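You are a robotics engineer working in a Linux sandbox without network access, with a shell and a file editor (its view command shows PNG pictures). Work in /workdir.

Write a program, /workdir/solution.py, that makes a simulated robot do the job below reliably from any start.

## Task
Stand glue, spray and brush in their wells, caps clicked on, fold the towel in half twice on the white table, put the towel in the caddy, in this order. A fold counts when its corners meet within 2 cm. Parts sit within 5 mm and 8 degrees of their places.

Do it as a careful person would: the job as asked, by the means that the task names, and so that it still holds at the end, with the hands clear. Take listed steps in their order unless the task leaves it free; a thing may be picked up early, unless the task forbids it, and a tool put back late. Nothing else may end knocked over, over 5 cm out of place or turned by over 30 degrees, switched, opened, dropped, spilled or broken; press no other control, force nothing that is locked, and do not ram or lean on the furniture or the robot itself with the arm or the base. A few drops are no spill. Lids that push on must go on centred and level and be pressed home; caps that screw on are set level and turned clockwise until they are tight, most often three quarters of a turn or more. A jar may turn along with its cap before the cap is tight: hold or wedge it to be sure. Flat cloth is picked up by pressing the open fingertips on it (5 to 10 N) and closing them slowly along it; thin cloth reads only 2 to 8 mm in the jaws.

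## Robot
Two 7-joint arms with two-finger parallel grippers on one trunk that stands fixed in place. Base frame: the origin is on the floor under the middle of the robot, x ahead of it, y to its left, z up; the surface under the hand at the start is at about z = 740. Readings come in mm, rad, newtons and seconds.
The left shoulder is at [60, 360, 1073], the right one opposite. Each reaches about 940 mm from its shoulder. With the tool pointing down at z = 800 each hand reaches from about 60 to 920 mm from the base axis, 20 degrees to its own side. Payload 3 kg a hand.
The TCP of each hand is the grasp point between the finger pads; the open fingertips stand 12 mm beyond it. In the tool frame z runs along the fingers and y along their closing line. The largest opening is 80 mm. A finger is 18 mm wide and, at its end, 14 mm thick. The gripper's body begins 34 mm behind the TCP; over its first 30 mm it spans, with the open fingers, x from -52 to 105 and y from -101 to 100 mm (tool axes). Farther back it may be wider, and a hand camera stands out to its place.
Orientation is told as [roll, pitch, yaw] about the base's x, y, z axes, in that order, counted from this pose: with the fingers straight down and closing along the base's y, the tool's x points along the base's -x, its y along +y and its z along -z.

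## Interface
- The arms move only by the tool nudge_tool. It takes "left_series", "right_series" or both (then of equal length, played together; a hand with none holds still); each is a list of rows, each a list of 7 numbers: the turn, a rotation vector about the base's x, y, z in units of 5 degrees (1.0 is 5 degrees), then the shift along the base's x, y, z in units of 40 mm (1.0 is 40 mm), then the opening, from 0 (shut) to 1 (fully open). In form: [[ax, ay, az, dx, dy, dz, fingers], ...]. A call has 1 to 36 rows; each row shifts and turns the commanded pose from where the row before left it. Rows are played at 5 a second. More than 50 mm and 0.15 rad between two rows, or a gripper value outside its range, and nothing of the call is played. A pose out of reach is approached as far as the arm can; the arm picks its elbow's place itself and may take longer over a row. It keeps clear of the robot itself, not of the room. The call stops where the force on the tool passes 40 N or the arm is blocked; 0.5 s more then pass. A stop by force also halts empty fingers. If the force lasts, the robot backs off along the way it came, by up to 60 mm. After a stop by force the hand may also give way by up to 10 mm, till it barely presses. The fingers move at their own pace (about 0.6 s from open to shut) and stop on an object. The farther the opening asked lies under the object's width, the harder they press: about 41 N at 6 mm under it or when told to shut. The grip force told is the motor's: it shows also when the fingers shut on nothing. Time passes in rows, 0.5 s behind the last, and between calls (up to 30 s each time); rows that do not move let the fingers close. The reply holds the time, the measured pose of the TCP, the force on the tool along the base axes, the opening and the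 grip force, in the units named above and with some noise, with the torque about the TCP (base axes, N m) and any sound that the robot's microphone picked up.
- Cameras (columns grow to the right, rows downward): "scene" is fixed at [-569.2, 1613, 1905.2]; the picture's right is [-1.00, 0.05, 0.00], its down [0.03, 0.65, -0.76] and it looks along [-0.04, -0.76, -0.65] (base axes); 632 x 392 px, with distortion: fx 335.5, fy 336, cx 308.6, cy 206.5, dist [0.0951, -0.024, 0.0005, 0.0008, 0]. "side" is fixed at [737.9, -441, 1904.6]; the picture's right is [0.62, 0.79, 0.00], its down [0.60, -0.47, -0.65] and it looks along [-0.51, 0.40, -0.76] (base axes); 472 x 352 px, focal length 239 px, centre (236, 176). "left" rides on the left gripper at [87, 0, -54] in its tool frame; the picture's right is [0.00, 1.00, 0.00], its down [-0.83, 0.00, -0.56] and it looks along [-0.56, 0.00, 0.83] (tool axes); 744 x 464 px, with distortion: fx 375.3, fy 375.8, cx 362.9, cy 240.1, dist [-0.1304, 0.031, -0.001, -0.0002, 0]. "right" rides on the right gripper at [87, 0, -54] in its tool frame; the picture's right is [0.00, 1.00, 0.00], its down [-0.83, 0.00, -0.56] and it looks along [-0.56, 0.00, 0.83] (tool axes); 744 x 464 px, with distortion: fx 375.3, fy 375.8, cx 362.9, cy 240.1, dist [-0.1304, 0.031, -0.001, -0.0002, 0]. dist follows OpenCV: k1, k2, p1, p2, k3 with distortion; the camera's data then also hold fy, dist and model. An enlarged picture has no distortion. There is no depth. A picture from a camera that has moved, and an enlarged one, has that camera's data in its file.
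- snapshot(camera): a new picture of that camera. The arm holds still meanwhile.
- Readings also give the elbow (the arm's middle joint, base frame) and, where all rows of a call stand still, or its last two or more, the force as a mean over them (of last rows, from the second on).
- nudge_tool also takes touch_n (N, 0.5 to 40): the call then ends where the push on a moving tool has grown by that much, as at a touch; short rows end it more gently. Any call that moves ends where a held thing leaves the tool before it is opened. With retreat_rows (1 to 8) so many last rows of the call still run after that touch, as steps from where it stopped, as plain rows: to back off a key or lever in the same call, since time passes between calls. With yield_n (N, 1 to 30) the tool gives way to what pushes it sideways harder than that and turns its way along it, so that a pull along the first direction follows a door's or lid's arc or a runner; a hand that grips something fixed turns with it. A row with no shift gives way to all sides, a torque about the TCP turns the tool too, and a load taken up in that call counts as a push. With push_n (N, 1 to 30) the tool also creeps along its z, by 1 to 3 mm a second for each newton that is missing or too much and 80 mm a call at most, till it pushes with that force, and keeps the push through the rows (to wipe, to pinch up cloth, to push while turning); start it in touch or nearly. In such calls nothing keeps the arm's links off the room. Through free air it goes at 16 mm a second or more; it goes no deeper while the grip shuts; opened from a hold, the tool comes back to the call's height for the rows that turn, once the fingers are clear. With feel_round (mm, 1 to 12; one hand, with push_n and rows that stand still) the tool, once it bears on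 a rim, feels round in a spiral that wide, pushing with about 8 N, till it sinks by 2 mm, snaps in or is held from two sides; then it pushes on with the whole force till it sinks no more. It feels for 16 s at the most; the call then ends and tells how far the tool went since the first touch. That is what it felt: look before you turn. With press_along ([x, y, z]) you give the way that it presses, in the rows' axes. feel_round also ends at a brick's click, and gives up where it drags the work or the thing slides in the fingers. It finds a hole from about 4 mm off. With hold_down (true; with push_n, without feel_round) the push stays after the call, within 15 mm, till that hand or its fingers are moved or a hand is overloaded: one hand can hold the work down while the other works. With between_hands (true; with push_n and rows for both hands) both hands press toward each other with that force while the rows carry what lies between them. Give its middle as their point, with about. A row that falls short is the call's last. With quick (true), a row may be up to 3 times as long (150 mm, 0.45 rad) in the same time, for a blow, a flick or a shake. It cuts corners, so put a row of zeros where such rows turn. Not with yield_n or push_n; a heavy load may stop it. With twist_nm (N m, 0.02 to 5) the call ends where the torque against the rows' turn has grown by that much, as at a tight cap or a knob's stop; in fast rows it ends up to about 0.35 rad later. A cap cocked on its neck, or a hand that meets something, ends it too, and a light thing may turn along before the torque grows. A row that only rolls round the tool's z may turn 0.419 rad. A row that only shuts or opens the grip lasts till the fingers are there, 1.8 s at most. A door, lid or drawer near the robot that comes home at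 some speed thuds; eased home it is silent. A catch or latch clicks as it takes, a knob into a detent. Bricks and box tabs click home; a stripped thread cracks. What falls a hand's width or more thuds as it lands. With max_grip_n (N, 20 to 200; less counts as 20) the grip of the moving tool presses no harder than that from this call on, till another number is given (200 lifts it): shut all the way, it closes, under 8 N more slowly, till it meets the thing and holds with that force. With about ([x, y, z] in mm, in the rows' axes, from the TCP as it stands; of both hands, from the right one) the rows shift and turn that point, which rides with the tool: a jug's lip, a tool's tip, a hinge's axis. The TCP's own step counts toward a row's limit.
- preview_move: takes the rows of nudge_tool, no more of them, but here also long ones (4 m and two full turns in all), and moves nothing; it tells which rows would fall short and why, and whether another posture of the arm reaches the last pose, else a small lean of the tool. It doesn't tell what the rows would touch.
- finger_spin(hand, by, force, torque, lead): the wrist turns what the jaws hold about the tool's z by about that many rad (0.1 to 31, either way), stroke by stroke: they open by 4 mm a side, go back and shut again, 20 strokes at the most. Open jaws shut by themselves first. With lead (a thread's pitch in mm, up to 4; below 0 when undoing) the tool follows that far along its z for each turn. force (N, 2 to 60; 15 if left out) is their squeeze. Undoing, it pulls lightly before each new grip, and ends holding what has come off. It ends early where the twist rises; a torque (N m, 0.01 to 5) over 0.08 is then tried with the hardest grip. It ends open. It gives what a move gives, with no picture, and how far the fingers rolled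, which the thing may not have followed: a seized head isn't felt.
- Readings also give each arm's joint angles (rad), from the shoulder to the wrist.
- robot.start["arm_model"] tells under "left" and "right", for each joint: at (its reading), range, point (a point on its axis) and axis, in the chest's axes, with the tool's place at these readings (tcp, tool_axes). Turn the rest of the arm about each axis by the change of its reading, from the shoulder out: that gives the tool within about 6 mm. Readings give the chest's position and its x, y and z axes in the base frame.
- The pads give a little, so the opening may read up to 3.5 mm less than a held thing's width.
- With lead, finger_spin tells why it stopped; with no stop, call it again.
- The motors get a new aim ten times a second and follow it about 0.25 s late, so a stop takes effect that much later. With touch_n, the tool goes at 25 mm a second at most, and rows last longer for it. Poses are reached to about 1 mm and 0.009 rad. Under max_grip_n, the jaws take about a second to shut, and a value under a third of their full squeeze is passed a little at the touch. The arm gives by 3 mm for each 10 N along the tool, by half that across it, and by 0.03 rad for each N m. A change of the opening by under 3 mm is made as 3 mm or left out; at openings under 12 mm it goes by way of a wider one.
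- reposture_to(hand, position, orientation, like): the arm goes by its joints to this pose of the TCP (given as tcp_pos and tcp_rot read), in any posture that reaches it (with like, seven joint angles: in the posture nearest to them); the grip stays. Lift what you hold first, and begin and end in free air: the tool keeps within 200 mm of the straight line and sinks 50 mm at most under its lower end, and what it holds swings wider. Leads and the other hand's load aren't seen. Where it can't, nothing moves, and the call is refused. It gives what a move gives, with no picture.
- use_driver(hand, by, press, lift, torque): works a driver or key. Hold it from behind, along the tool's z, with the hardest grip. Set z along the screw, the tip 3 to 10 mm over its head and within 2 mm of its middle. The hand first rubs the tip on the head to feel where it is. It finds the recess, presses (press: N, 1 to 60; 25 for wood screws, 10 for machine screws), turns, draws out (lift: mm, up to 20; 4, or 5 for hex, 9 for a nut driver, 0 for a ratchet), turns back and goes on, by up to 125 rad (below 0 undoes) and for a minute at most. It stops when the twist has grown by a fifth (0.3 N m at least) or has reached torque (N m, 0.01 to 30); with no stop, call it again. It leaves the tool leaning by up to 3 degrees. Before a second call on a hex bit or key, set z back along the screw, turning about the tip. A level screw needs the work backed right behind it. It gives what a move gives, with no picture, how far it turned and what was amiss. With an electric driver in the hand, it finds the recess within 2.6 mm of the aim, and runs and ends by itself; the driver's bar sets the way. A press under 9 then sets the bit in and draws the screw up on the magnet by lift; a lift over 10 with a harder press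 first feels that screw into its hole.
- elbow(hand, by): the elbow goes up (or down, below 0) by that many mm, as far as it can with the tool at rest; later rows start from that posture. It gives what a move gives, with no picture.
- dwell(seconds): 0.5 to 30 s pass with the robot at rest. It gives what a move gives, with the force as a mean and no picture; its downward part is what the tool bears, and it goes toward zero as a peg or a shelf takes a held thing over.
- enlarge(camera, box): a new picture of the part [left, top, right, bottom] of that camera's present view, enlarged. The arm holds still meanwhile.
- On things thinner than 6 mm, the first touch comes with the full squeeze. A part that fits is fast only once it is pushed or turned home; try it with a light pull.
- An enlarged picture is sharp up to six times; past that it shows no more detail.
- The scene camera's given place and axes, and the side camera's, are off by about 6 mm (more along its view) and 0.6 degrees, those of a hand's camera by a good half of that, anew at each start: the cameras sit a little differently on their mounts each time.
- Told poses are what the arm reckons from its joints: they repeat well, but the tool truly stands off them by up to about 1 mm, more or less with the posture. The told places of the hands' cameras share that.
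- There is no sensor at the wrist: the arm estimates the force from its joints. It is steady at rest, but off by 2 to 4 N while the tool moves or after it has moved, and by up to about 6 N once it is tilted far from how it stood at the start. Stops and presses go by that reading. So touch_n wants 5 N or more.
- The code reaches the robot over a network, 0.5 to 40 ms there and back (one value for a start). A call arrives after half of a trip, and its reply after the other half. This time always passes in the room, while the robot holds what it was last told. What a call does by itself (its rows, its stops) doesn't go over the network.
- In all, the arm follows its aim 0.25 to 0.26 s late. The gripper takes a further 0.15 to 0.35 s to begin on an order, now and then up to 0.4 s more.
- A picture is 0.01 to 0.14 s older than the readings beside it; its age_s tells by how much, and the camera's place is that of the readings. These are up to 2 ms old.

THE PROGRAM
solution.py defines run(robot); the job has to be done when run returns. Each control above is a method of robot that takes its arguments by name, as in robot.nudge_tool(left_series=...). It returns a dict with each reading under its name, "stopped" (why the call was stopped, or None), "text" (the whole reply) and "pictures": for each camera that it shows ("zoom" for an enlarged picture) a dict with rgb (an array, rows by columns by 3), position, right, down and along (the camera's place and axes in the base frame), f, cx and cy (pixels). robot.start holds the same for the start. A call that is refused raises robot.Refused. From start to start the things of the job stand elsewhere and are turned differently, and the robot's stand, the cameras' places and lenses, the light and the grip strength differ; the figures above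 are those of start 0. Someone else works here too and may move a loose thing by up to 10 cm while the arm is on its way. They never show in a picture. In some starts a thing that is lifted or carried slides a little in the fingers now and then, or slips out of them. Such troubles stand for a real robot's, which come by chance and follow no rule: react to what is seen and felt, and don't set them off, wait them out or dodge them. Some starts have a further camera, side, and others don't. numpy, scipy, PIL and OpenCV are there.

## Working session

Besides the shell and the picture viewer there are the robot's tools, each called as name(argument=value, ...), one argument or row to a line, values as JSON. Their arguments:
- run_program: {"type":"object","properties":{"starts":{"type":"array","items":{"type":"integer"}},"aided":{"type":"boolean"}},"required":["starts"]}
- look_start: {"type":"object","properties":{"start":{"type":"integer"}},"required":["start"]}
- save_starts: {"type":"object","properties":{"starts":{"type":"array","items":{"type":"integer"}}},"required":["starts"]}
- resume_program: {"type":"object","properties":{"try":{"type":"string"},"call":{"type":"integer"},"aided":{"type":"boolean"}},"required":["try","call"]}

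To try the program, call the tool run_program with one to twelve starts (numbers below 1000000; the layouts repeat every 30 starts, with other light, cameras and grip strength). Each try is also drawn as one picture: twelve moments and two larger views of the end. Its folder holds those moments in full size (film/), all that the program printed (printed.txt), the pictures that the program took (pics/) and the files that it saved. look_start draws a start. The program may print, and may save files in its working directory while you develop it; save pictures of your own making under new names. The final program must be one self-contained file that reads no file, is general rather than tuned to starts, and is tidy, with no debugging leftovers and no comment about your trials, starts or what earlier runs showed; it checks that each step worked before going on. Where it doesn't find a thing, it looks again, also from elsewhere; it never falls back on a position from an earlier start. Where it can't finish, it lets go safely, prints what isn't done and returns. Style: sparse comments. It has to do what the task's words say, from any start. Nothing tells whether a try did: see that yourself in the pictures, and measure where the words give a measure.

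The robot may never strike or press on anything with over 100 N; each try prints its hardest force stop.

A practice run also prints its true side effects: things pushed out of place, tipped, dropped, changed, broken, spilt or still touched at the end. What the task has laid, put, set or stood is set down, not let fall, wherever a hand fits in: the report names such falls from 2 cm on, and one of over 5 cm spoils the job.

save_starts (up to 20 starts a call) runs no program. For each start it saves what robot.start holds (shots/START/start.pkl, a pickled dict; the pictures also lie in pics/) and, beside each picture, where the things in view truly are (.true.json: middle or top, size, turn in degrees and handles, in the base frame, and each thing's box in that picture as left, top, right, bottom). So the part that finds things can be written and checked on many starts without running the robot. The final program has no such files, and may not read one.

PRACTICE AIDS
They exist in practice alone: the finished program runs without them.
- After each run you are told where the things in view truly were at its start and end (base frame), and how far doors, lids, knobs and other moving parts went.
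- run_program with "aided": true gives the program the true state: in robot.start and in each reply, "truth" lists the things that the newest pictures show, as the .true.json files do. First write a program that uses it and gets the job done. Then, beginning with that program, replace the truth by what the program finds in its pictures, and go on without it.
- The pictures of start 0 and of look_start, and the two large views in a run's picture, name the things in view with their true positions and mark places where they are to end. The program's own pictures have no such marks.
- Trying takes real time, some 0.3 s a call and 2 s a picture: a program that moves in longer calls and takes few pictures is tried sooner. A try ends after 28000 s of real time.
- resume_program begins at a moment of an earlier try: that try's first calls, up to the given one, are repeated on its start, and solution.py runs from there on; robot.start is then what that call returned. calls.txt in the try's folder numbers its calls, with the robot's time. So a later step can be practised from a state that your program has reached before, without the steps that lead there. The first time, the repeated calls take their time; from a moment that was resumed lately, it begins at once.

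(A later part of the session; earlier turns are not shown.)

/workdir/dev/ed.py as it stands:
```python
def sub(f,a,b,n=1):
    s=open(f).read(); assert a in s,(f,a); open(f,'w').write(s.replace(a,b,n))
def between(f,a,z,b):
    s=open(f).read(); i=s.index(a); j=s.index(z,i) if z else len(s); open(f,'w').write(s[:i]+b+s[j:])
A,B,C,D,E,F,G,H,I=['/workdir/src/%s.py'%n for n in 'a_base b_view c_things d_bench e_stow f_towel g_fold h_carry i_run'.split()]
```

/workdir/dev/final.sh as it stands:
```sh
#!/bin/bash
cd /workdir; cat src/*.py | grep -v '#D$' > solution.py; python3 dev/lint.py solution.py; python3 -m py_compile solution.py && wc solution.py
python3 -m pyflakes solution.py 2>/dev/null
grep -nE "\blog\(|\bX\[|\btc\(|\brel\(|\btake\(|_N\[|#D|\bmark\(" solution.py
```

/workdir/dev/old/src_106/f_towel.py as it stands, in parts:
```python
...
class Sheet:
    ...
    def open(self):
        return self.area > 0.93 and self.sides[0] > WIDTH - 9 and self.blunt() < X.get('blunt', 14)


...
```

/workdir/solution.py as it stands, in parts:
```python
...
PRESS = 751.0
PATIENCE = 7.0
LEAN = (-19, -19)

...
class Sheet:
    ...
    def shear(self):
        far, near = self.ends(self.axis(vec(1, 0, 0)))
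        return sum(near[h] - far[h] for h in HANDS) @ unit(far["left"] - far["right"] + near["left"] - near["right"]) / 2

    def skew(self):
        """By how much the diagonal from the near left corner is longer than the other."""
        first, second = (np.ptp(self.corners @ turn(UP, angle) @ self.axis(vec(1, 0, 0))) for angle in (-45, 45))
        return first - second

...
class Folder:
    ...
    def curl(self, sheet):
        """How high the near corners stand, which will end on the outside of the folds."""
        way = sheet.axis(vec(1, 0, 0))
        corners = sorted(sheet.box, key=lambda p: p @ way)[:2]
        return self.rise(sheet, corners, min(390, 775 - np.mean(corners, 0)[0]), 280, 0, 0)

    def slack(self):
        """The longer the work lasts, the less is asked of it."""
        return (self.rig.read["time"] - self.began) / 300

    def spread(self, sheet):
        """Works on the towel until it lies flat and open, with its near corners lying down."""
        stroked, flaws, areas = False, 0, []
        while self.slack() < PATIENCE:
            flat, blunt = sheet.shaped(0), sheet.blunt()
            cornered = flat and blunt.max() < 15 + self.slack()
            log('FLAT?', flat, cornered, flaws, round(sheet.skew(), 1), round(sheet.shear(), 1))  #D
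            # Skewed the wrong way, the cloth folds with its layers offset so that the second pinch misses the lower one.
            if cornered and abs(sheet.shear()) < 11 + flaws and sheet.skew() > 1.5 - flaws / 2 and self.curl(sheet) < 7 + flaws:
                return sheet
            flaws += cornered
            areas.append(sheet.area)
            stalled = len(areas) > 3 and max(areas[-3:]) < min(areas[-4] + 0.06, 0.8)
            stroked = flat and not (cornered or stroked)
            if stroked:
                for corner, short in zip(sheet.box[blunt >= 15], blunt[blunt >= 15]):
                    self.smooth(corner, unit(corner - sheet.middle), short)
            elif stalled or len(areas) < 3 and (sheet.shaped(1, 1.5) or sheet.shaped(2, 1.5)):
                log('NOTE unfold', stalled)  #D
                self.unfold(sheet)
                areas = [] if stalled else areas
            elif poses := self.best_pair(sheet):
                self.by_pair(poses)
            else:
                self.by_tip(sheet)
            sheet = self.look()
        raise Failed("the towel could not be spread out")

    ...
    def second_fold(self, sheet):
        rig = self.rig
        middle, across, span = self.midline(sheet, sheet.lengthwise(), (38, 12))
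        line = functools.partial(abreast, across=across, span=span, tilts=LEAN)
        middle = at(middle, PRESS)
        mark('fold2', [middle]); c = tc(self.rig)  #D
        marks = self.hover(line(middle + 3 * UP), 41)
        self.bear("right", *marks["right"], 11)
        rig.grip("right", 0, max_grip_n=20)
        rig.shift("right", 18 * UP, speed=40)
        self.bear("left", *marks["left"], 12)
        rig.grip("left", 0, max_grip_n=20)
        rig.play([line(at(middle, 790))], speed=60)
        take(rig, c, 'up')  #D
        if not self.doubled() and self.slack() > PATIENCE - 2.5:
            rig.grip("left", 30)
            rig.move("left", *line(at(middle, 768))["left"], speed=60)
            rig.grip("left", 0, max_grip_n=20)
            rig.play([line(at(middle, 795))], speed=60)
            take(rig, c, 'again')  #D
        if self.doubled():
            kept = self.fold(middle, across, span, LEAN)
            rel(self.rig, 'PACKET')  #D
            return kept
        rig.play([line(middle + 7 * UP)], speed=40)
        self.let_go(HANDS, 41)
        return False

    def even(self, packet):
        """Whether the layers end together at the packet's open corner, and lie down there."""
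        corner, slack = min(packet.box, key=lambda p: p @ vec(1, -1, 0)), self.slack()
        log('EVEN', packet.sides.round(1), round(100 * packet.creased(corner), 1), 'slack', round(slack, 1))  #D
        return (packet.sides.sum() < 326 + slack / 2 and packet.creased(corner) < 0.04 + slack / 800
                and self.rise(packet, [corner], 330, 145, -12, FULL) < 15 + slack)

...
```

```bash
cd /workdir; grep -v '^#' runs/126_start101/log.txt | grep -E "===|plan|NOTE|TROUBLE|found spray |CRASH"; wc -l /tmp/an_125_*; cat /tmp/an_125_start90.txt /tmp/an_125_start91.txt | cut -c1-100
```

```text
  found spray (array([534.2, 193.9, 760.8]), 90, 35)
  found spray cap (array([533.8, 149.4, 760. ]), 0, 0)
===  spray
  found spray (array([533.6, 194.2, 760.8]), 90, 35)
NOTE draw out spray [-23.  33.   0.]
TROUBLE the fingers had no room round the spray
  found spray (array([522.6, 212. , 760.8]), 90, 35)
  found spray cap (array([535.2, 147.7, 760. ]), 0, 0)
===  spray
  found spray (array([521.4, 211.8, 760.8]), 90, 35)
  plan indirect left [-145.  -15.    0.] [50. 75. -0.]
  found spray (array([466.2, 165.2, 792. ]), 0, 0)
  found spray cap (array([535. , 148.2, 760. ]), 0, 0)
===  spray
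  plan _d left [-46.   0.   0.] [-46.   0.   0.]
  found spray cap (array([535.4, 148.2, 760. ]), 0, 0)
===  brush
   58 /tmp/an_125_start100.txt
   79 /tmp/an_125_start90.txt
   74 /tmp/an_125_start91.txt
   40 /tmp/an_125_start92.txt
   47 /tmp/an_125_start93.txt
   15 /tmp/an_125_start94.txt
   47 /tmp/an_125_start95.txt
   70 /tmp/an_125_start96.txt
   20 /tmp/an_125_start97.txt
   20 /tmp/an_125_start98.txt
   18 /tmp/an_125_start99.txt
  488 total
007 t6.7 K- area 0.17 [112.6 206.7] blunt 75 
199 t193.7 K- area 0.18 [113.6 210.9] blunt 65 
222 t231.1 K- area 0.54 [209.1 390.6] blunt 138 
243 t275.1 K- area 0.44 [215.4 413.7] blunt 195 
266 t320.9 K0 area 0.98 [315.2 320.5] blunt 11 skew -17.8 shear -7.8
288 t362.2 K0 area 0.99 [315.9 320.1] blunt 8 skew 7.8 shear 5.7
292 t366.2    rise [0.6, 6.7]
311 t404.2 K1 area 0.50 [158.2 320.2] blunt 6 
315 t408.4    rise [0.6, 3.4]
334 t435.7 K- area 0.46 [159.6 292.9] blunt 7 
358 t482.1 K- area 0.33 [126.2 377.7] blunt 102 
378 t520.2 K- area 0.57 [257.5 289.4] blunt 87 
399 t558.6 K- area 0.76 [302.5 315.2] blunt 116 
420 t600.3 K0 area 0.98 [315.3 317.8] blunt 16 skew -15.2 shear -7.4
425 t610.3 K0 area 0.98 [315.4 319.1] blunt 12 skew -10.1 shear -7.1
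447 t650.9 K0 area 0.99 [317.  317.1] blunt 7 skew 5.4 shear 2.2
451 t654.9    rise [0.2, 5.9]
467 t686.9 K1 area 0.50 [157.9 320.1] blunt 5 
471 t691.1    rise [5.3, 2.2]
488 t717.4 K- area 0.46 [157.6 295.3] blunt 6 
511 t759.8 K- area 0.29 [137.1 288.7] blunt 63 
531 t799.6 K- area 0.60 [264.  313.7] blunt 92 
534 t802.7 K- area 0.59 [261.8 314.7] blunt 91 
554 t840.3 K- area 0.68 [290.8 315.4] blunt 120 
557 t843.2 K- area 0.67 [289.7 315.6] blunt 120 
577 t878.6 K0 area 0.97 [314.7 317.7] blunt 18 skew 16.0 shear 7.7
582 t893.6 K0 area 0.97 [314.6 317.8] blunt 14 skew 8.4 shear 4.9
587 t897.7    rise [6.1, 19.5]
607 t936.5 K0 area 0.96 [315.5 318.1] blunt 23 skew -15.4 shear -9.6
613 t946.8 K0 area 0.96 [316.  317.3] blunt 20 skew -14.5 shear -7.5
633 t985.1 K0 area 0.99 [314.9 318. ] blunt 9 skew 7.5 shear 5.0
637 t989.2    rise [9.9, 7.1]
658 t1030.3 K0 area 0.99 [317.  317.2] blunt 9 skew -10.5 shear -3.4
679 t1069.8 K0 area 0.99 [316.1 316.7] blunt 5 skew 3.0 shear 1.7
683 t1073.9    rise [3.1, 11.7]
704 t1114.1 K0 area 0.98 [316.  318.6] blunt 14 skew -14.7 shear -6.8
724 t1152.4 K0 area 0.99 [315.9 316.7] blunt 8 skew 3.7 shear 2.7
728 t1156.5    rise [3.0, 7.5]
744 t1185.8 K1 area 0.50 [158. 319.] blunt 7 
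748 t1190.2    rise [8.0, 8.3]
767 t1218.0 K1 area 0.48 [164.8 312.4] blunt 13 
790 t1265.7 K- area 0.41 [176.6 352.7] blunt 133 
809 t1304.3 K- area 0.42 [265.3 298.9] blunt 227 
829 t1341.3 K- area 0.78 [291.9 318.3] blunt 53 
850 t1385.3 K0 area 0.98 [314.2 317.7] blunt 15 skew -18.6 shear -5.4
870 t1427.7 K0 area 0.97 [314.3 316.8] blunt 18 skew 14.3 shear 2.5
874 t1432.0    rise [2.9, 1.7]
892 t1468.1 K1 area 0.50 [158.5 317.8] blunt 7 
896 t1472.2    rise [4.7, 3.7]
916 t1511.8 K2 area 0.26 [162.4 165.3] blunt 9 creased 0.021
932 t1546.1 K- area 0.34 [165.2 309.5] blunt 70 
951 t1586.9 K- area 0.55 [200.8 322.5] blunt 42 
973 t1633.5 K0 area 0.98 [316.  317.2] blunt 12 skew -16.0 shear -6.0
993 t1675.0 K0 area 0.95 [314.4 316. ] blunt 23 skew 21.7 shear 11.7
998 t1685.2 K0 area 0.95 [313.7 314.7] blunt 19 skew 18.1 shear 8.0
1002 t1689.3    rise [5.6, 4.0]
1018 t1720.2 K1 area 0.50 [158.5 320.7] blunt 6 
1022 t1724.2    rise [6.8, 6.2]
1047 t1769.0 K2 area 0.26 [163.4 165.9] blunt 13 creased 0.031
1063 t1802.8 K- area 0.40 [180.9 360.1] blunt 145 
1083 t1846.7 K0 area 0.97 [314.4 317.5] blunt 16 skew 10.8 shear 7.4
1087 t1850.8    rise [3.7, 1.9]
1102 t1880.5 K1 area 0.50 [158.9 319.9] blunt 6 
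1107 t1884.6    rise [5.8, 3.6]
1132 t1928.3 K2 area 0.26 [161.7 164.7] blunt 9 creased 0.030
1136 t1931.8    rise [23.6]
1151 t1965.4 K- area 0.47 [194.7 387.9] blunt 183 
1171 t2002.9 K- area 0.58 [234.5 329.2] blunt 63 
1191 t2043.6 K0 area 0.98 [314.8 316.3] blunt 15 skew 17.2 shear 0.3
1195 t2047.7    rise [10.1, 5.1]
1215 t2087.8 K0 area 0.98 [315.8 318. ] blunt 16 skew -25.4 shear -3.2
1237 t2128.2 K0 area 0.99 [316.2 316.2] blunt 22 skew 24.4 shear 0.4
1242 t2138.3 K0 area 0.99 [316.2 318.8] blunt 20 skew 21.8 shear -0.5
1246 t2142.5    rise [0.8, 10.5]
1266 t2183.2 K0 area 0.99 [316.8 317.2] blunt 17 skew -17.6 shear 0.2
1286 t2216.9 K0 area 0.99 [315.7 317.5] blunt 22 skew 19.6 shear -0.1
1291 t2227.2 K0 area 0.99 [316.4 317. ] blunt 22 skew 18.8 shear -1.5
1311 t2266.8 K0 area 0.98 [317.  317.6] blunt 19 skew -20.4 shear -4.5
1330 t2303.9 K0 area 0.99 [316.3 317.2] blunt 22 skew 17.2 shear 0.0
007 t7.0 K- area 0.19 [118.8 206.8] blunt 47 
186 t183.3 K- area 0.19 [119.  207.8] blunt 47 
208 t222.1 K- area 0.64 [286.5 314.1] blunt 74 
231 t264.8 K0 area 0.99 [315.7 320.3] blunt 8 skew -7.5 shear -2.8
253 t305.2 K0 area 0.99 [317.2 318.6] blunt 10 skew 9.9 shear 4.9
258 t309.4    rise [-1.3, 3.4]
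276 t345.3 K1 area 0.50 [160. 322.] blunt 6 
281 t350.2    rise [0.3, 3.4]
301 t385.8 K1 area 0.49 [159.7 316.5] blunt 7 
318 t419.8 K- area 0.41 [157.3 398.3] blunt 100 
339 t465.9 K- area 0.40 [127.5 395.5] blunt 69 
347 t478.1 K- area 0.40 [127.7 396.5] blunt 71 
369 t516.1 K- area 0.56 [315.  319.7] blunt 255 
390 t555.8 K- area 0.85 [285.8 323.8] blunt 28 
410 t592.5 K0 area 0.98 [315.6 318.4] blunt 10 skew 8.7 shear 8.7
414 t596.6    rise [19.4, 1.8]
435 t635.3 K0 area 0.98 [316.9 318.9] blunt 11 skew -11.3 shear -6.0
457 t675.9 K0 area 0.98 [316.7 317.9] blunt 11 skew 12.0 shear 9.4
461 t680.0    rise [-0.1, 17.0]
482 t720.4 K0 area 0.99 [315.  321.9] blunt 10 skew -12.3 shear -6.1
503 t759.0 K0 area 0.99 [316.4 316.8] blunt 9 skew 8.0 shear 1.4
507 t763.1    rise [-0.0, 14.2]
528 t802.4 K0 area 0.98 [316.3 318.8] blunt 12 skew -11.5 shear -6.1
549 t842.0 K0 area 0.99 [315.8 319. ] blunt 11 skew 13.2 shear 5.7
553 t846.1    rise [1.0, 14.9]
574 t886.2 K0 area 0.99 [316. 318.] blunt 11 skew -11.7 shear -4.8
594 t928.0 K0 area 0.99 [316.6 316.9] blunt 9 skew 9.6 shear 2.0
599 t932.1    rise [17.7, 0.2]
619 t974.2 K0 area 0.98 [314.1 320. ] blunt 11 skew -11.0 shear -6.9
640 t1017.0 K0 area 0.99 [316.9 318.1] blunt 9 skew 9.5 shear 4.6
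644 t1021.1    rise [17.4, -0.2]
665 t1062.9 K0 area 0.98 [315.9 316.9] blunt 11 skew -8.5 shear -5.3
686 t1104.7 K0 area 0.99 [316.5 316.9] blunt 11 skew 8.5 shear 3.2
690 t1108.9    rise [17.2, 2.0]
711 t1148.7 K0 area 0.99 [316.1 316.4] blunt 11 skew -8.2 shear -3.7
731 t1188.6 K0 area 0.99 [316.1 316.6] blunt 10 skew 9.8 shear 2.5
735 t1192.7    rise [16.0, 0.4]
751 t1223.3 K1 area 0.50 [158. 320.] blunt 6 
755 t1227.5    rise [18.5, 3.5]
774 t1257.7 K- area 0.47 [163.3 302.3] blunt 10 
790 t1293.2 K- area 0.29 [139.8 277.1] blunt 48 
809 t1337.5 K- area 0.38 [151.4 311.5] blunt 72 
830 t1379.0 K- area 0.31 [141.7 304.1] blunt 43 
850 t1420.3 K- area 0.36 [153.3 361.5] blunt 127 
869 t1462.6 K- area 0.50 [294.6 301. ] blunt 137 
889 t1504.3 K- area 0.42 [221.1 415.4] blunt 212 
910 t1547.0 K- area 0.82 [285.7 314.5] blunt 28 
934 t1586.5 K- area 0.44 [204.8 402.4] blunt 185 
953 t1622.2 K- area 0.44 [209.9 408.8] blunt 190 
972 t1657.7 K- area 0.70 [253.1 321.9] blunt 47 
995 t1700.6 K- area 0.40 [160.2 331.7] blunt 107 
1014 t1738.5 K- area 0.56 [273.1 314.9] blunt 157 
1034 t1777.8 K0 area 0.97 [312.2 317.6] blunt 26 skew -31.2 shear -1.4
1041 t1794.7 K0 area 0.98 [313.5 317. ] blunt 19 skew -17.5 shear 1.4
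1061 t1833.5 K0 area 0.99 [316.8 318.1] blunt 17 skew 20.9 shear 3.1
1065 t1837.7    rise [10.8, 2.7]
1086 t1876.9 K0 area 0.99 [318.5 318.6] blunt 22 skew -20.2 shear -1.7
1093 t1893.5 K0 area 0.99 [318.  318.9] blunt 23 skew -14.3 shear 0.1
1113 t1934.9 K0 area 0.99 [315.3 316.2] blunt 15 skew 12.0 shear 1.4
1117 t1939.9    rise [12.3, -0.6]
1138 t1981.5 K0 area 0.99 [317.  318.1] blunt 19 skew -11.5 shear -3.1
1158 t2022.4 K0 area 0.99 [314.9 317.2] blunt 16 skew 14.3 shear 4.4
1162 t2026.6    rise [11.8, -1.0]
1183 t2066.5 K0 area 0.99 [316.  317.2] blunt 9 skew -7.3 shear -2.3
1203 t2109.5 K0 area 0.99 [316.1 317.7] blunt 9 skew 5.5 shear 1.7
1207 t2114.3    rise [-0.8, 12.6]
1227 t2156.7 K0 area 0.99 [317.7 319. ] blunt 9 skew -3.7 shear -0.3
1248 t2199.1 K0 area 1.00 [316.6 318.1] blunt 7 skew 3.9 shear 0.6
1252 t2203.2    rise [8.3, -1.4]
1267 t2233.9 K1 area 0.50 [159.6 320.8] blunt 5 
1271 t2238.0    rise [10.3, 5.2]
1292 t2278.7 K2 area 0.26 [161. 166.] blunt 7 creased 0.020
1296 t2282.5    rise [12.8]
1309 t2297.9 K2 area 0.26 [162.  167.6] blunt 8 creased 0.018
```

```bash
cd /workdir && for s in 92 93 94 95 96 97 98 99 100; do echo == $s; awk '{ if ($3=="rise") {printf " rise%s%s", $4, $5} else if ($3=="K-") {printf " | %s -%s", $2, $5} else if ($3=="K0") {sub(/.*blunt/,"",$0); printf " | F b%s s%s h%s", $1,$3,$5} else {t=$2; k=$3; sub(/.*area/,"",$0); printf " | %s %s%s", t, k, $0} }' /tmp/an_125_start$s.txt; echo; done
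```

```text
== 92
 | t7.2 -0.24 | t202.6 -0.24 | t241.7 -0.91 | F b5 s1.8 h3.5 rise[4.3,6.5] | F b3 s-0.2 h1.6 | F b10 s1.8 h1.9 rise[1.8,2.2] | t416.0 K1 0.50 [158.3 321. ] blunt 5  rise[2.7,2.8] | t453.3 K1 0.49 [158.7 312.3] blunt 5  | t498.4 -0.27 | t546.7 -0.32 | t586.2 -0.40 | t625.3 -0.64 | t629.0 -0.63 | F b18 s9.8 h9.2 | F b6 s-1.4 h1.5 | F b14 s4.1 h-0.4 rise[1.1,-0.2] | t770.5 K1 0.50 [158.8 321. ] blunt 9  rise[0.6,3.3] | t806.0 K1 0.47 [163.7 310.9] blunt 13  | t836.0 -0.45 | t876.6 -0.50 | t908.4 -0.37 | t958.1 -0.72 | F b19 s25.8 h8.7 | F b19 s25.0 h7.0 | F b25 s-24.0 h-5.8 | F b23 s-15.7 h-2.7 | F b21 s21.6 h7.4 | F b14 s14.8 h3.0 rise[6.4,-0.3] | t1173.2 K1 0.50 [158. 320.] blunt 5  rise[3.5,4.3] | t1223.2 K2 0.26 [160.1 162.5] blunt 5 creased 0.016 rise[11.4] | t1242.4 K2 0.26 [161.3 163.1] blunt 6 creased 0.015 | t1264.4 K2 0.26 [161.7 165.2] blunt 8 creased 0.012
== 93
 | t7.1 -0.19 | t196.9 -0.19 | t226.3 -0.30 | t272.0 -0.41 | t309.2 -0.68 | F b26 s-36.1 h-10.5 | F b25 s-23.2 h-0.8 | t408.2 -0.89 | F b11 s-7.3 h-6.5 | F b12 s10.0 h2.1 rise[3.0,2.8] | t528.1 K1 0.51 [158.6 322. ] blunt 7  rise[2.9,3.8] | t575.9 K2 0.26 [161. 163.] blunt 5 creased 0.019 rise[17.9] | t619.7 -0.48 | t660.6 -0.85 | t705.5 -0.29 | t736.6 -0.43 | t774.4 -0.66 | t822.1 -0.51 | t865.9 -0.51 | F b13 s8.8 h8.5 rise[7.9,1.6] | t943.4 K1 0.49 [159.  318.5] blunt 20  rise[3.3,8.4] | t980.3 K1 0.48 [162.7 318.4] blunt 18  | t1025.3 -0.39 | t1064.7 -0.58 | F b23 s13.2 h2.6 | F b19 s9.6 h-0.4 | F b19 s-20.6 h0.3 | F b19 s-21.0 h0.1 | t1229.5 -0.39 | t1259.6 -0.33 | F b14 s-15.5 h-1.1 | F b7 s8.3 h2.3 rise[9.3,3.6] | F b14 s-10.0 h-3.9 | F b11 s12.5 h3.0 rise[5.1,4.2] | t1473.1 K1 0.51 [159.4 320.3] blunt 5  rise[17.3,3.4] | t1522.9 K2 0.26 [161.2 162.3] blunt 6 creased 0.023 rise[11.9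] | t1551.0 K2 0.26 [161.9 162.1] blunt 6 creased 0.023 | t1572.8 K2 0.26 [161.1 163.2] blunt 7 creased 0.014
== 94
 | t7.1 -0.23 | t97.2 none095 t97.2 none | t102.1 none101 t102.1 none rise[-4.5,-6.0] | t206.5 -0.23 | t251.0 -0.69 | F b12 s-9.3 h-3.1 | F b15 s15.0 h4.1 rise[4.6,0.8] | t365.7 K1 0.50 [158. 320.] blunt 5  rise[7.5,2.2] | t418.2 K2 0.26 [159.8 162. ] blunt 5 creased 0.015 rise[15.2] | t436.7 K2 0.26 [160.6 163.8] blunt 6 creased 0.015 | t466.2 K2 0.26 [161.1 164.3] blunt 6 creased 0.011
== 95
 | t7.4 -0.18 | t193.3 -0.18 | t235.4 -0.51 | F b5 s-3.1 h-3.9 | F b9 s-4.8 h-0.2 | F b4 s3.0 h2.4 rise[-1.3,6.7] | t388.5 K1 0.51 [159.  318.3] blunt 3  rise[1.7,8.0] | t434.1 -0.26 | t467.4 -0.43 | t502.3 -0.70 | F b6 s8.2 h3.2 rise[0.4,1.8] | t580.9 K1 0.50 [159.3 318.6] blunt 4  rise[2.2,3.3] | t625.0 K2 0.26 [163.  164.8] blunt 8 creased 0.021 | t659.2 -0.45 | t695.2 -0.70 | F b5 s3.1 h2.0 rise[-0.1,6.4] | t773.7 K1 0.50 [159. 319.] blunt 5  rise[6.6,2.3] | t822.2 K2 0.26 [162.1 164. ] blunt 7 creased 0.014 | t861.0 -0.38 | t899.4 -0.40 | t937.4 -0.35 | t940.3 -0.35 | t977.7 -0.83 | F b5 s1.9 h1.9 | F b6 s3.3 h-0.8 rise[0.7,-1.2] | t1093.3 K1 0.50 [157.9 321. ] blunt 4  rise[-0.1,2.9] | t1138.1 K2 0.26 [164.1 164.1] blunt 9 creased 0.017 | t1172.6 -0.44 | t1210.0 -0.72 | F b28 s17.9 h7.8 | F b11 s6.1 h-0.6 rise[-0.1,11.1] | F b7 s-2.7 h-1.7 | F b5 s5.2 h1.5 rise[0.0,2.4] | t1384.1 K1 0.50 [158.7 319.1] blunt 4  rise[1.6,0.9] | t1427.6 K2 0.26 [162. 164.] blunt 8 creased 0.018 rise[8.0]
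== 96
 | t6.8 -0.22 | t180.8 -0.23 | t228.1 -0.34 | t274.1 -0.64 | F b16 s13.9 h-6.3 | F b12 s5.9 h-5.6 rise[16.6,-1.3] | F b12 s-17.7 h-3.5 | F b14 s15.9 h7.6 rise[13.0,-0.5] | F b13 s-18.3 h-5.0 | F b16 s17.3 h9.6 rise[-1.9,13.8] | F b10 s-15.2 h-4.5 | F b11 s8.8 h5.1 rise[-1.0,13.4] | F b8 s-8.8 h-1.5 | F b8 s9.5 h4.6 rise[-2.0,13.9] | F b8 s-10.1 h-0.3 | F b8 s8.9 h6.5 rise[14.2,-0.6] | t809.2 K1 0.50 [158.4 321.4] blunt 6  rise[1.1,11.8] | t840.5 K1 0.48 [162.8 311.3] blunt 12  | t872.0 -0.35 | t910.8 -0.31 | t960.8 -0.57 | t1007.9 -0.85 | F b23 s-25.0 h-8.4 | F b17 s-17.7 h-1.8 | F b12 s16.9 h7.9 rise[14.1,5.3] | F b21 s-21.5 h-5.3 | F b18 s-18.4 h-2.8 | F b10 s12.7 h5.0 rise[3.2,13.7] | F b16 s-7.8 h4.3 | F b12 s12.8 h4.1 rise[1.6,15.1] | F b17 s-20.2 h-6.6 | F b10 s10.6 h4.6 rise[1.3,13.5] | F b11 s-3.6 h4.0 | F b7 s7.9 h5.3 rise[2.8,14.7] | t1484.1 K1 0.50 [157.4 321.3] blunt 5  rise[15.2,6.4] | t1527.2 -0.26 | t1560.4 -0.39 | t1604.9 -0.37 | t1648.7 -0.81 | F b14 s-3.9 h10.2 | F b14 s16.2 h3.2 rise[4.5,15.0] | F b18 s-18.5 h-0.9 | F b19 s22.6 h2.8 rise[4.8,15.0] | F b18 s-17.8 h-5.8 | F b16 s19.2 h4.4 rise[16.3,3.3] | F b18 s-20.7 h-9.0 | F b16 s21.0 h6.7 rise[13.2,2.1] | t2022.5 K1 0.50 [159.2 322.4] blunt 7  rise[5.1,8.5] | t2065.6 K2 0.26 [161.1 161.4] blunt 6 creased 0.034 rise[16.4] | t2084.5 K2 0.26 [161.7 162. ] blunt 5 creased 0.040 | t2103.5 K2 0.26 [161.5 161.8] blunt 5 creased 0.016
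== 97
 | t7.1 -0.21 | t204.1 -0.22 | t245.9 -0.27 | t282.4 -0.74 | F b5 s0.0 h-1.4 | F b7 s3.2 h1.1 rise[-4.4,-3.9] | t402.1 K1 0.50 [158.6 318.2] blunt 5  rise[-4.0,-1.5] | t451.5 -0.26 | t488.2 -0.41 | t532.8 -0.74 | F b8 s1.8 h-0.6 | F b9 s9.2 h5.9 rise[6.9,-0.9] | t655.4 K1 0.50 [158.  319.1] blunt 5  rise[-1.5,10.3] | t699.4 K2 0.26 [161.  163.7] blunt 6 creased 0.020 rise[8.9] | t723.3 K2 0.26 [162.  164.5] blunt 7 creased 0.018
== 98
 | t7.1 -0.19 | t192.6 -0.19 | t240.3 -0.75 | F b6 s4.4 h6.0 rise[-6.4,5.9] | t315.7 K1 0.50 [158.5 319.6] blunt 6  rise[7.6,-5.4] | t351.4 -0.45 | t398.9 -0.39 | t429.5 -0.47 | F b16 s-13.2 h-7.0 | F b15 s0.8 h-1.0 | F b7 s4.7 h3.9 rise[-5.5,1.0] | t589.8 K1 0.50 [158.5 320.1] blunt 5  rise[-6.8,2.1] | t636.3 K2 0.26 [161.3 163.2] blunt 7 creased 0.011 rise[4.6] | t656.1 K2 0.26 [162.2 163.5] blunt 7 creased 0.011 | t677.4 K2 0.26 [162.3 164.5] blunt 7 creased 0.012
== 99
 | t7.2 -0.24 | t197.9 -0.24 | t241.2 -0.72 | F b7 s2.1 h4.8 rise[7.0,4.8] | F b7 s5.2 h0.0 rise[1.7,-0.9] | t367.5 K1 0.50 [157.8 317.9] blunt 4  rise[4.8,0.7] | t415.1 -0.26 | t448.8 -0.47 | t491.5 -0.75 | F b12 s5.2 h2.7 rise[-0.3,2.2] | t564.1 K1 0.50 [158.7 318.7] blunt 6  rise[6.8,1.7] | t608.5 K2 0.26 [160.1 163.7] blunt 5 creased 0.021 rise[-2.8]
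== 100
 | t7.3 -0.17 | t271.6 -0.17 | t311.5 -0.56 | t314.4 -0.55 | F b29 s-36.6 h-10.6 | F b30 s-38.1 h-3.9 | t413.7 -0.89 | t459.3 -0.43 | t504.4 -0.49 | t547.2 -0.56 | t595.1 -0.41 | t633.9 -0.45 | t636.8 -0.44 | t678.9 -0.53 | t682.6 -0.52 | t719.0 -0.52 | t721.9 -0.51 | t766.7 -0.81 | F b40 s45.4 h18.4 | F b25 s21.9 h7.4 | F b11 s-12.1 h-6.3 | F b32 s29.9 h9.9 | F b11 s14.0 h7.3 rise[7.5,18.9] | F b13 s-15.1 h-9.0 | F b19 s17.5 h11.0 | F b6 s6.8 h5.3 rise[7.4,7.0] | t1061.9 K1 0.50 [157.7 320.1] blunt 4  rise[12.7,9.8] | t1095.8 K1 0.48 [159.8 312.5] blunt 7  | t1122.1 K1 0.49 [158.4 311. ] blunt 5  | t1169.0 -0.43 | t1212.1 -0.72 | F b13 s-17.2 h-5.8 | F b22 s22.6 h5.9 | F b8 s7.7 h3.7 rise[7.2,6.8] | t1344.7 K1 0.50 [157.5 319. ] blunt 4  rise[13.1,14.2] | t1377.8 -0.46 | t1426.1 -0.37 | t1464.9 -0.68 | t1468.0 -0.67 | F b16 s15.1 h4.9 rise[5.4,6.1] | t1545.5 K1 0.50 [158.4 318.8] blunt 5  rise[-4.2,8.7] | t1584.4 K1 0.48 [165.  312.1] blunt 14  | t1618.2 -0.46 | t1661.9 -0.69 | F b12 s10.2 h6.6 rise[2.5,-0.3] | t1745.0 K1 0.50 [158.4 321.2] blunt 12  rise[4.2,0.2] | t1790.1 K2 0.26 [159.2 163.9] blunt 6 creased 0.040 rise[9.7] | t1809.1 K2 0.26 [161.  164.3] blunt 6 creased 0.042
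```

```bash
cd /workdir && cat > /tmp/e.py <<'EOF'
exec(open('/workdir/dev/ed.py').read())
sub(F,"PATIENCE = 7.0\n","PATIENCE = 2100.0  # seconds for spreading and folding\n")
sub(F,'''    def slack(self):
        """The longer the work lasts, the less is asked of it."""
        return (self.rig.read["time"] - self.began) / 300
''','''    def spent(self):
        return self.rig.read["time"] - self.began

    def slack(self):
        """In each round of 35 minutes, the longer the work lasts, the less is asked of it."""
        return self.spent() / 300 % 7 if self.spent() < PATIENCE else 7
''')
sub(F,"while self.slack() < PATIENCE:","while self.spent() < PATIENCE:")
sub(G,"while self.slack() < PATIENCE:","while self.spent() < PATIENCE:")
sub(G,"self.slack() > PATIENCE - 2.5","self.slack() > 4.5")
sub(F,"""            if cornered and abs(sheet.shear()) < 11 + flaws and sheet.skew() > 1.5 - flaws / 2 and self.curl(sheet) < 7 + flaws:
""","""            if (cornered and abs(sheet.shear()) < 11 + flaws and sheet.skew() > 1.5 - flaws / 2
                    and self.curl(sheet) < 7 + flaws ** 2 / 2):
""")
sub(G,"FULL) < 15 + slack)","FULL) < 13 + 1.2 * slack)")
EOF
python3 /tmp/e.py; bash dev/final.sh | head -2; grep -n "PATIENCE\|spent()" solution.py; python3 dev/lint.py solution.py u; awk 'length>140' solution.py | wc -l; cp solution.py dev/old/final_127.py; pkill -f an126
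```

```text
NO ATTR held setter 1015
  2186  13736 110008 solution.py
1407:PATIENCE = 2100.0  # seconds for spreading and folding
1845:        return self.spent() / 300 % 7 if self.spent() < PATIENCE else 7
1850:        while self.spent() < PATIENCE:
1978:        while self.spent() < PATIENCE:
NO ATTR held setter 1015
unused: ['__init__', 'run']
4
```

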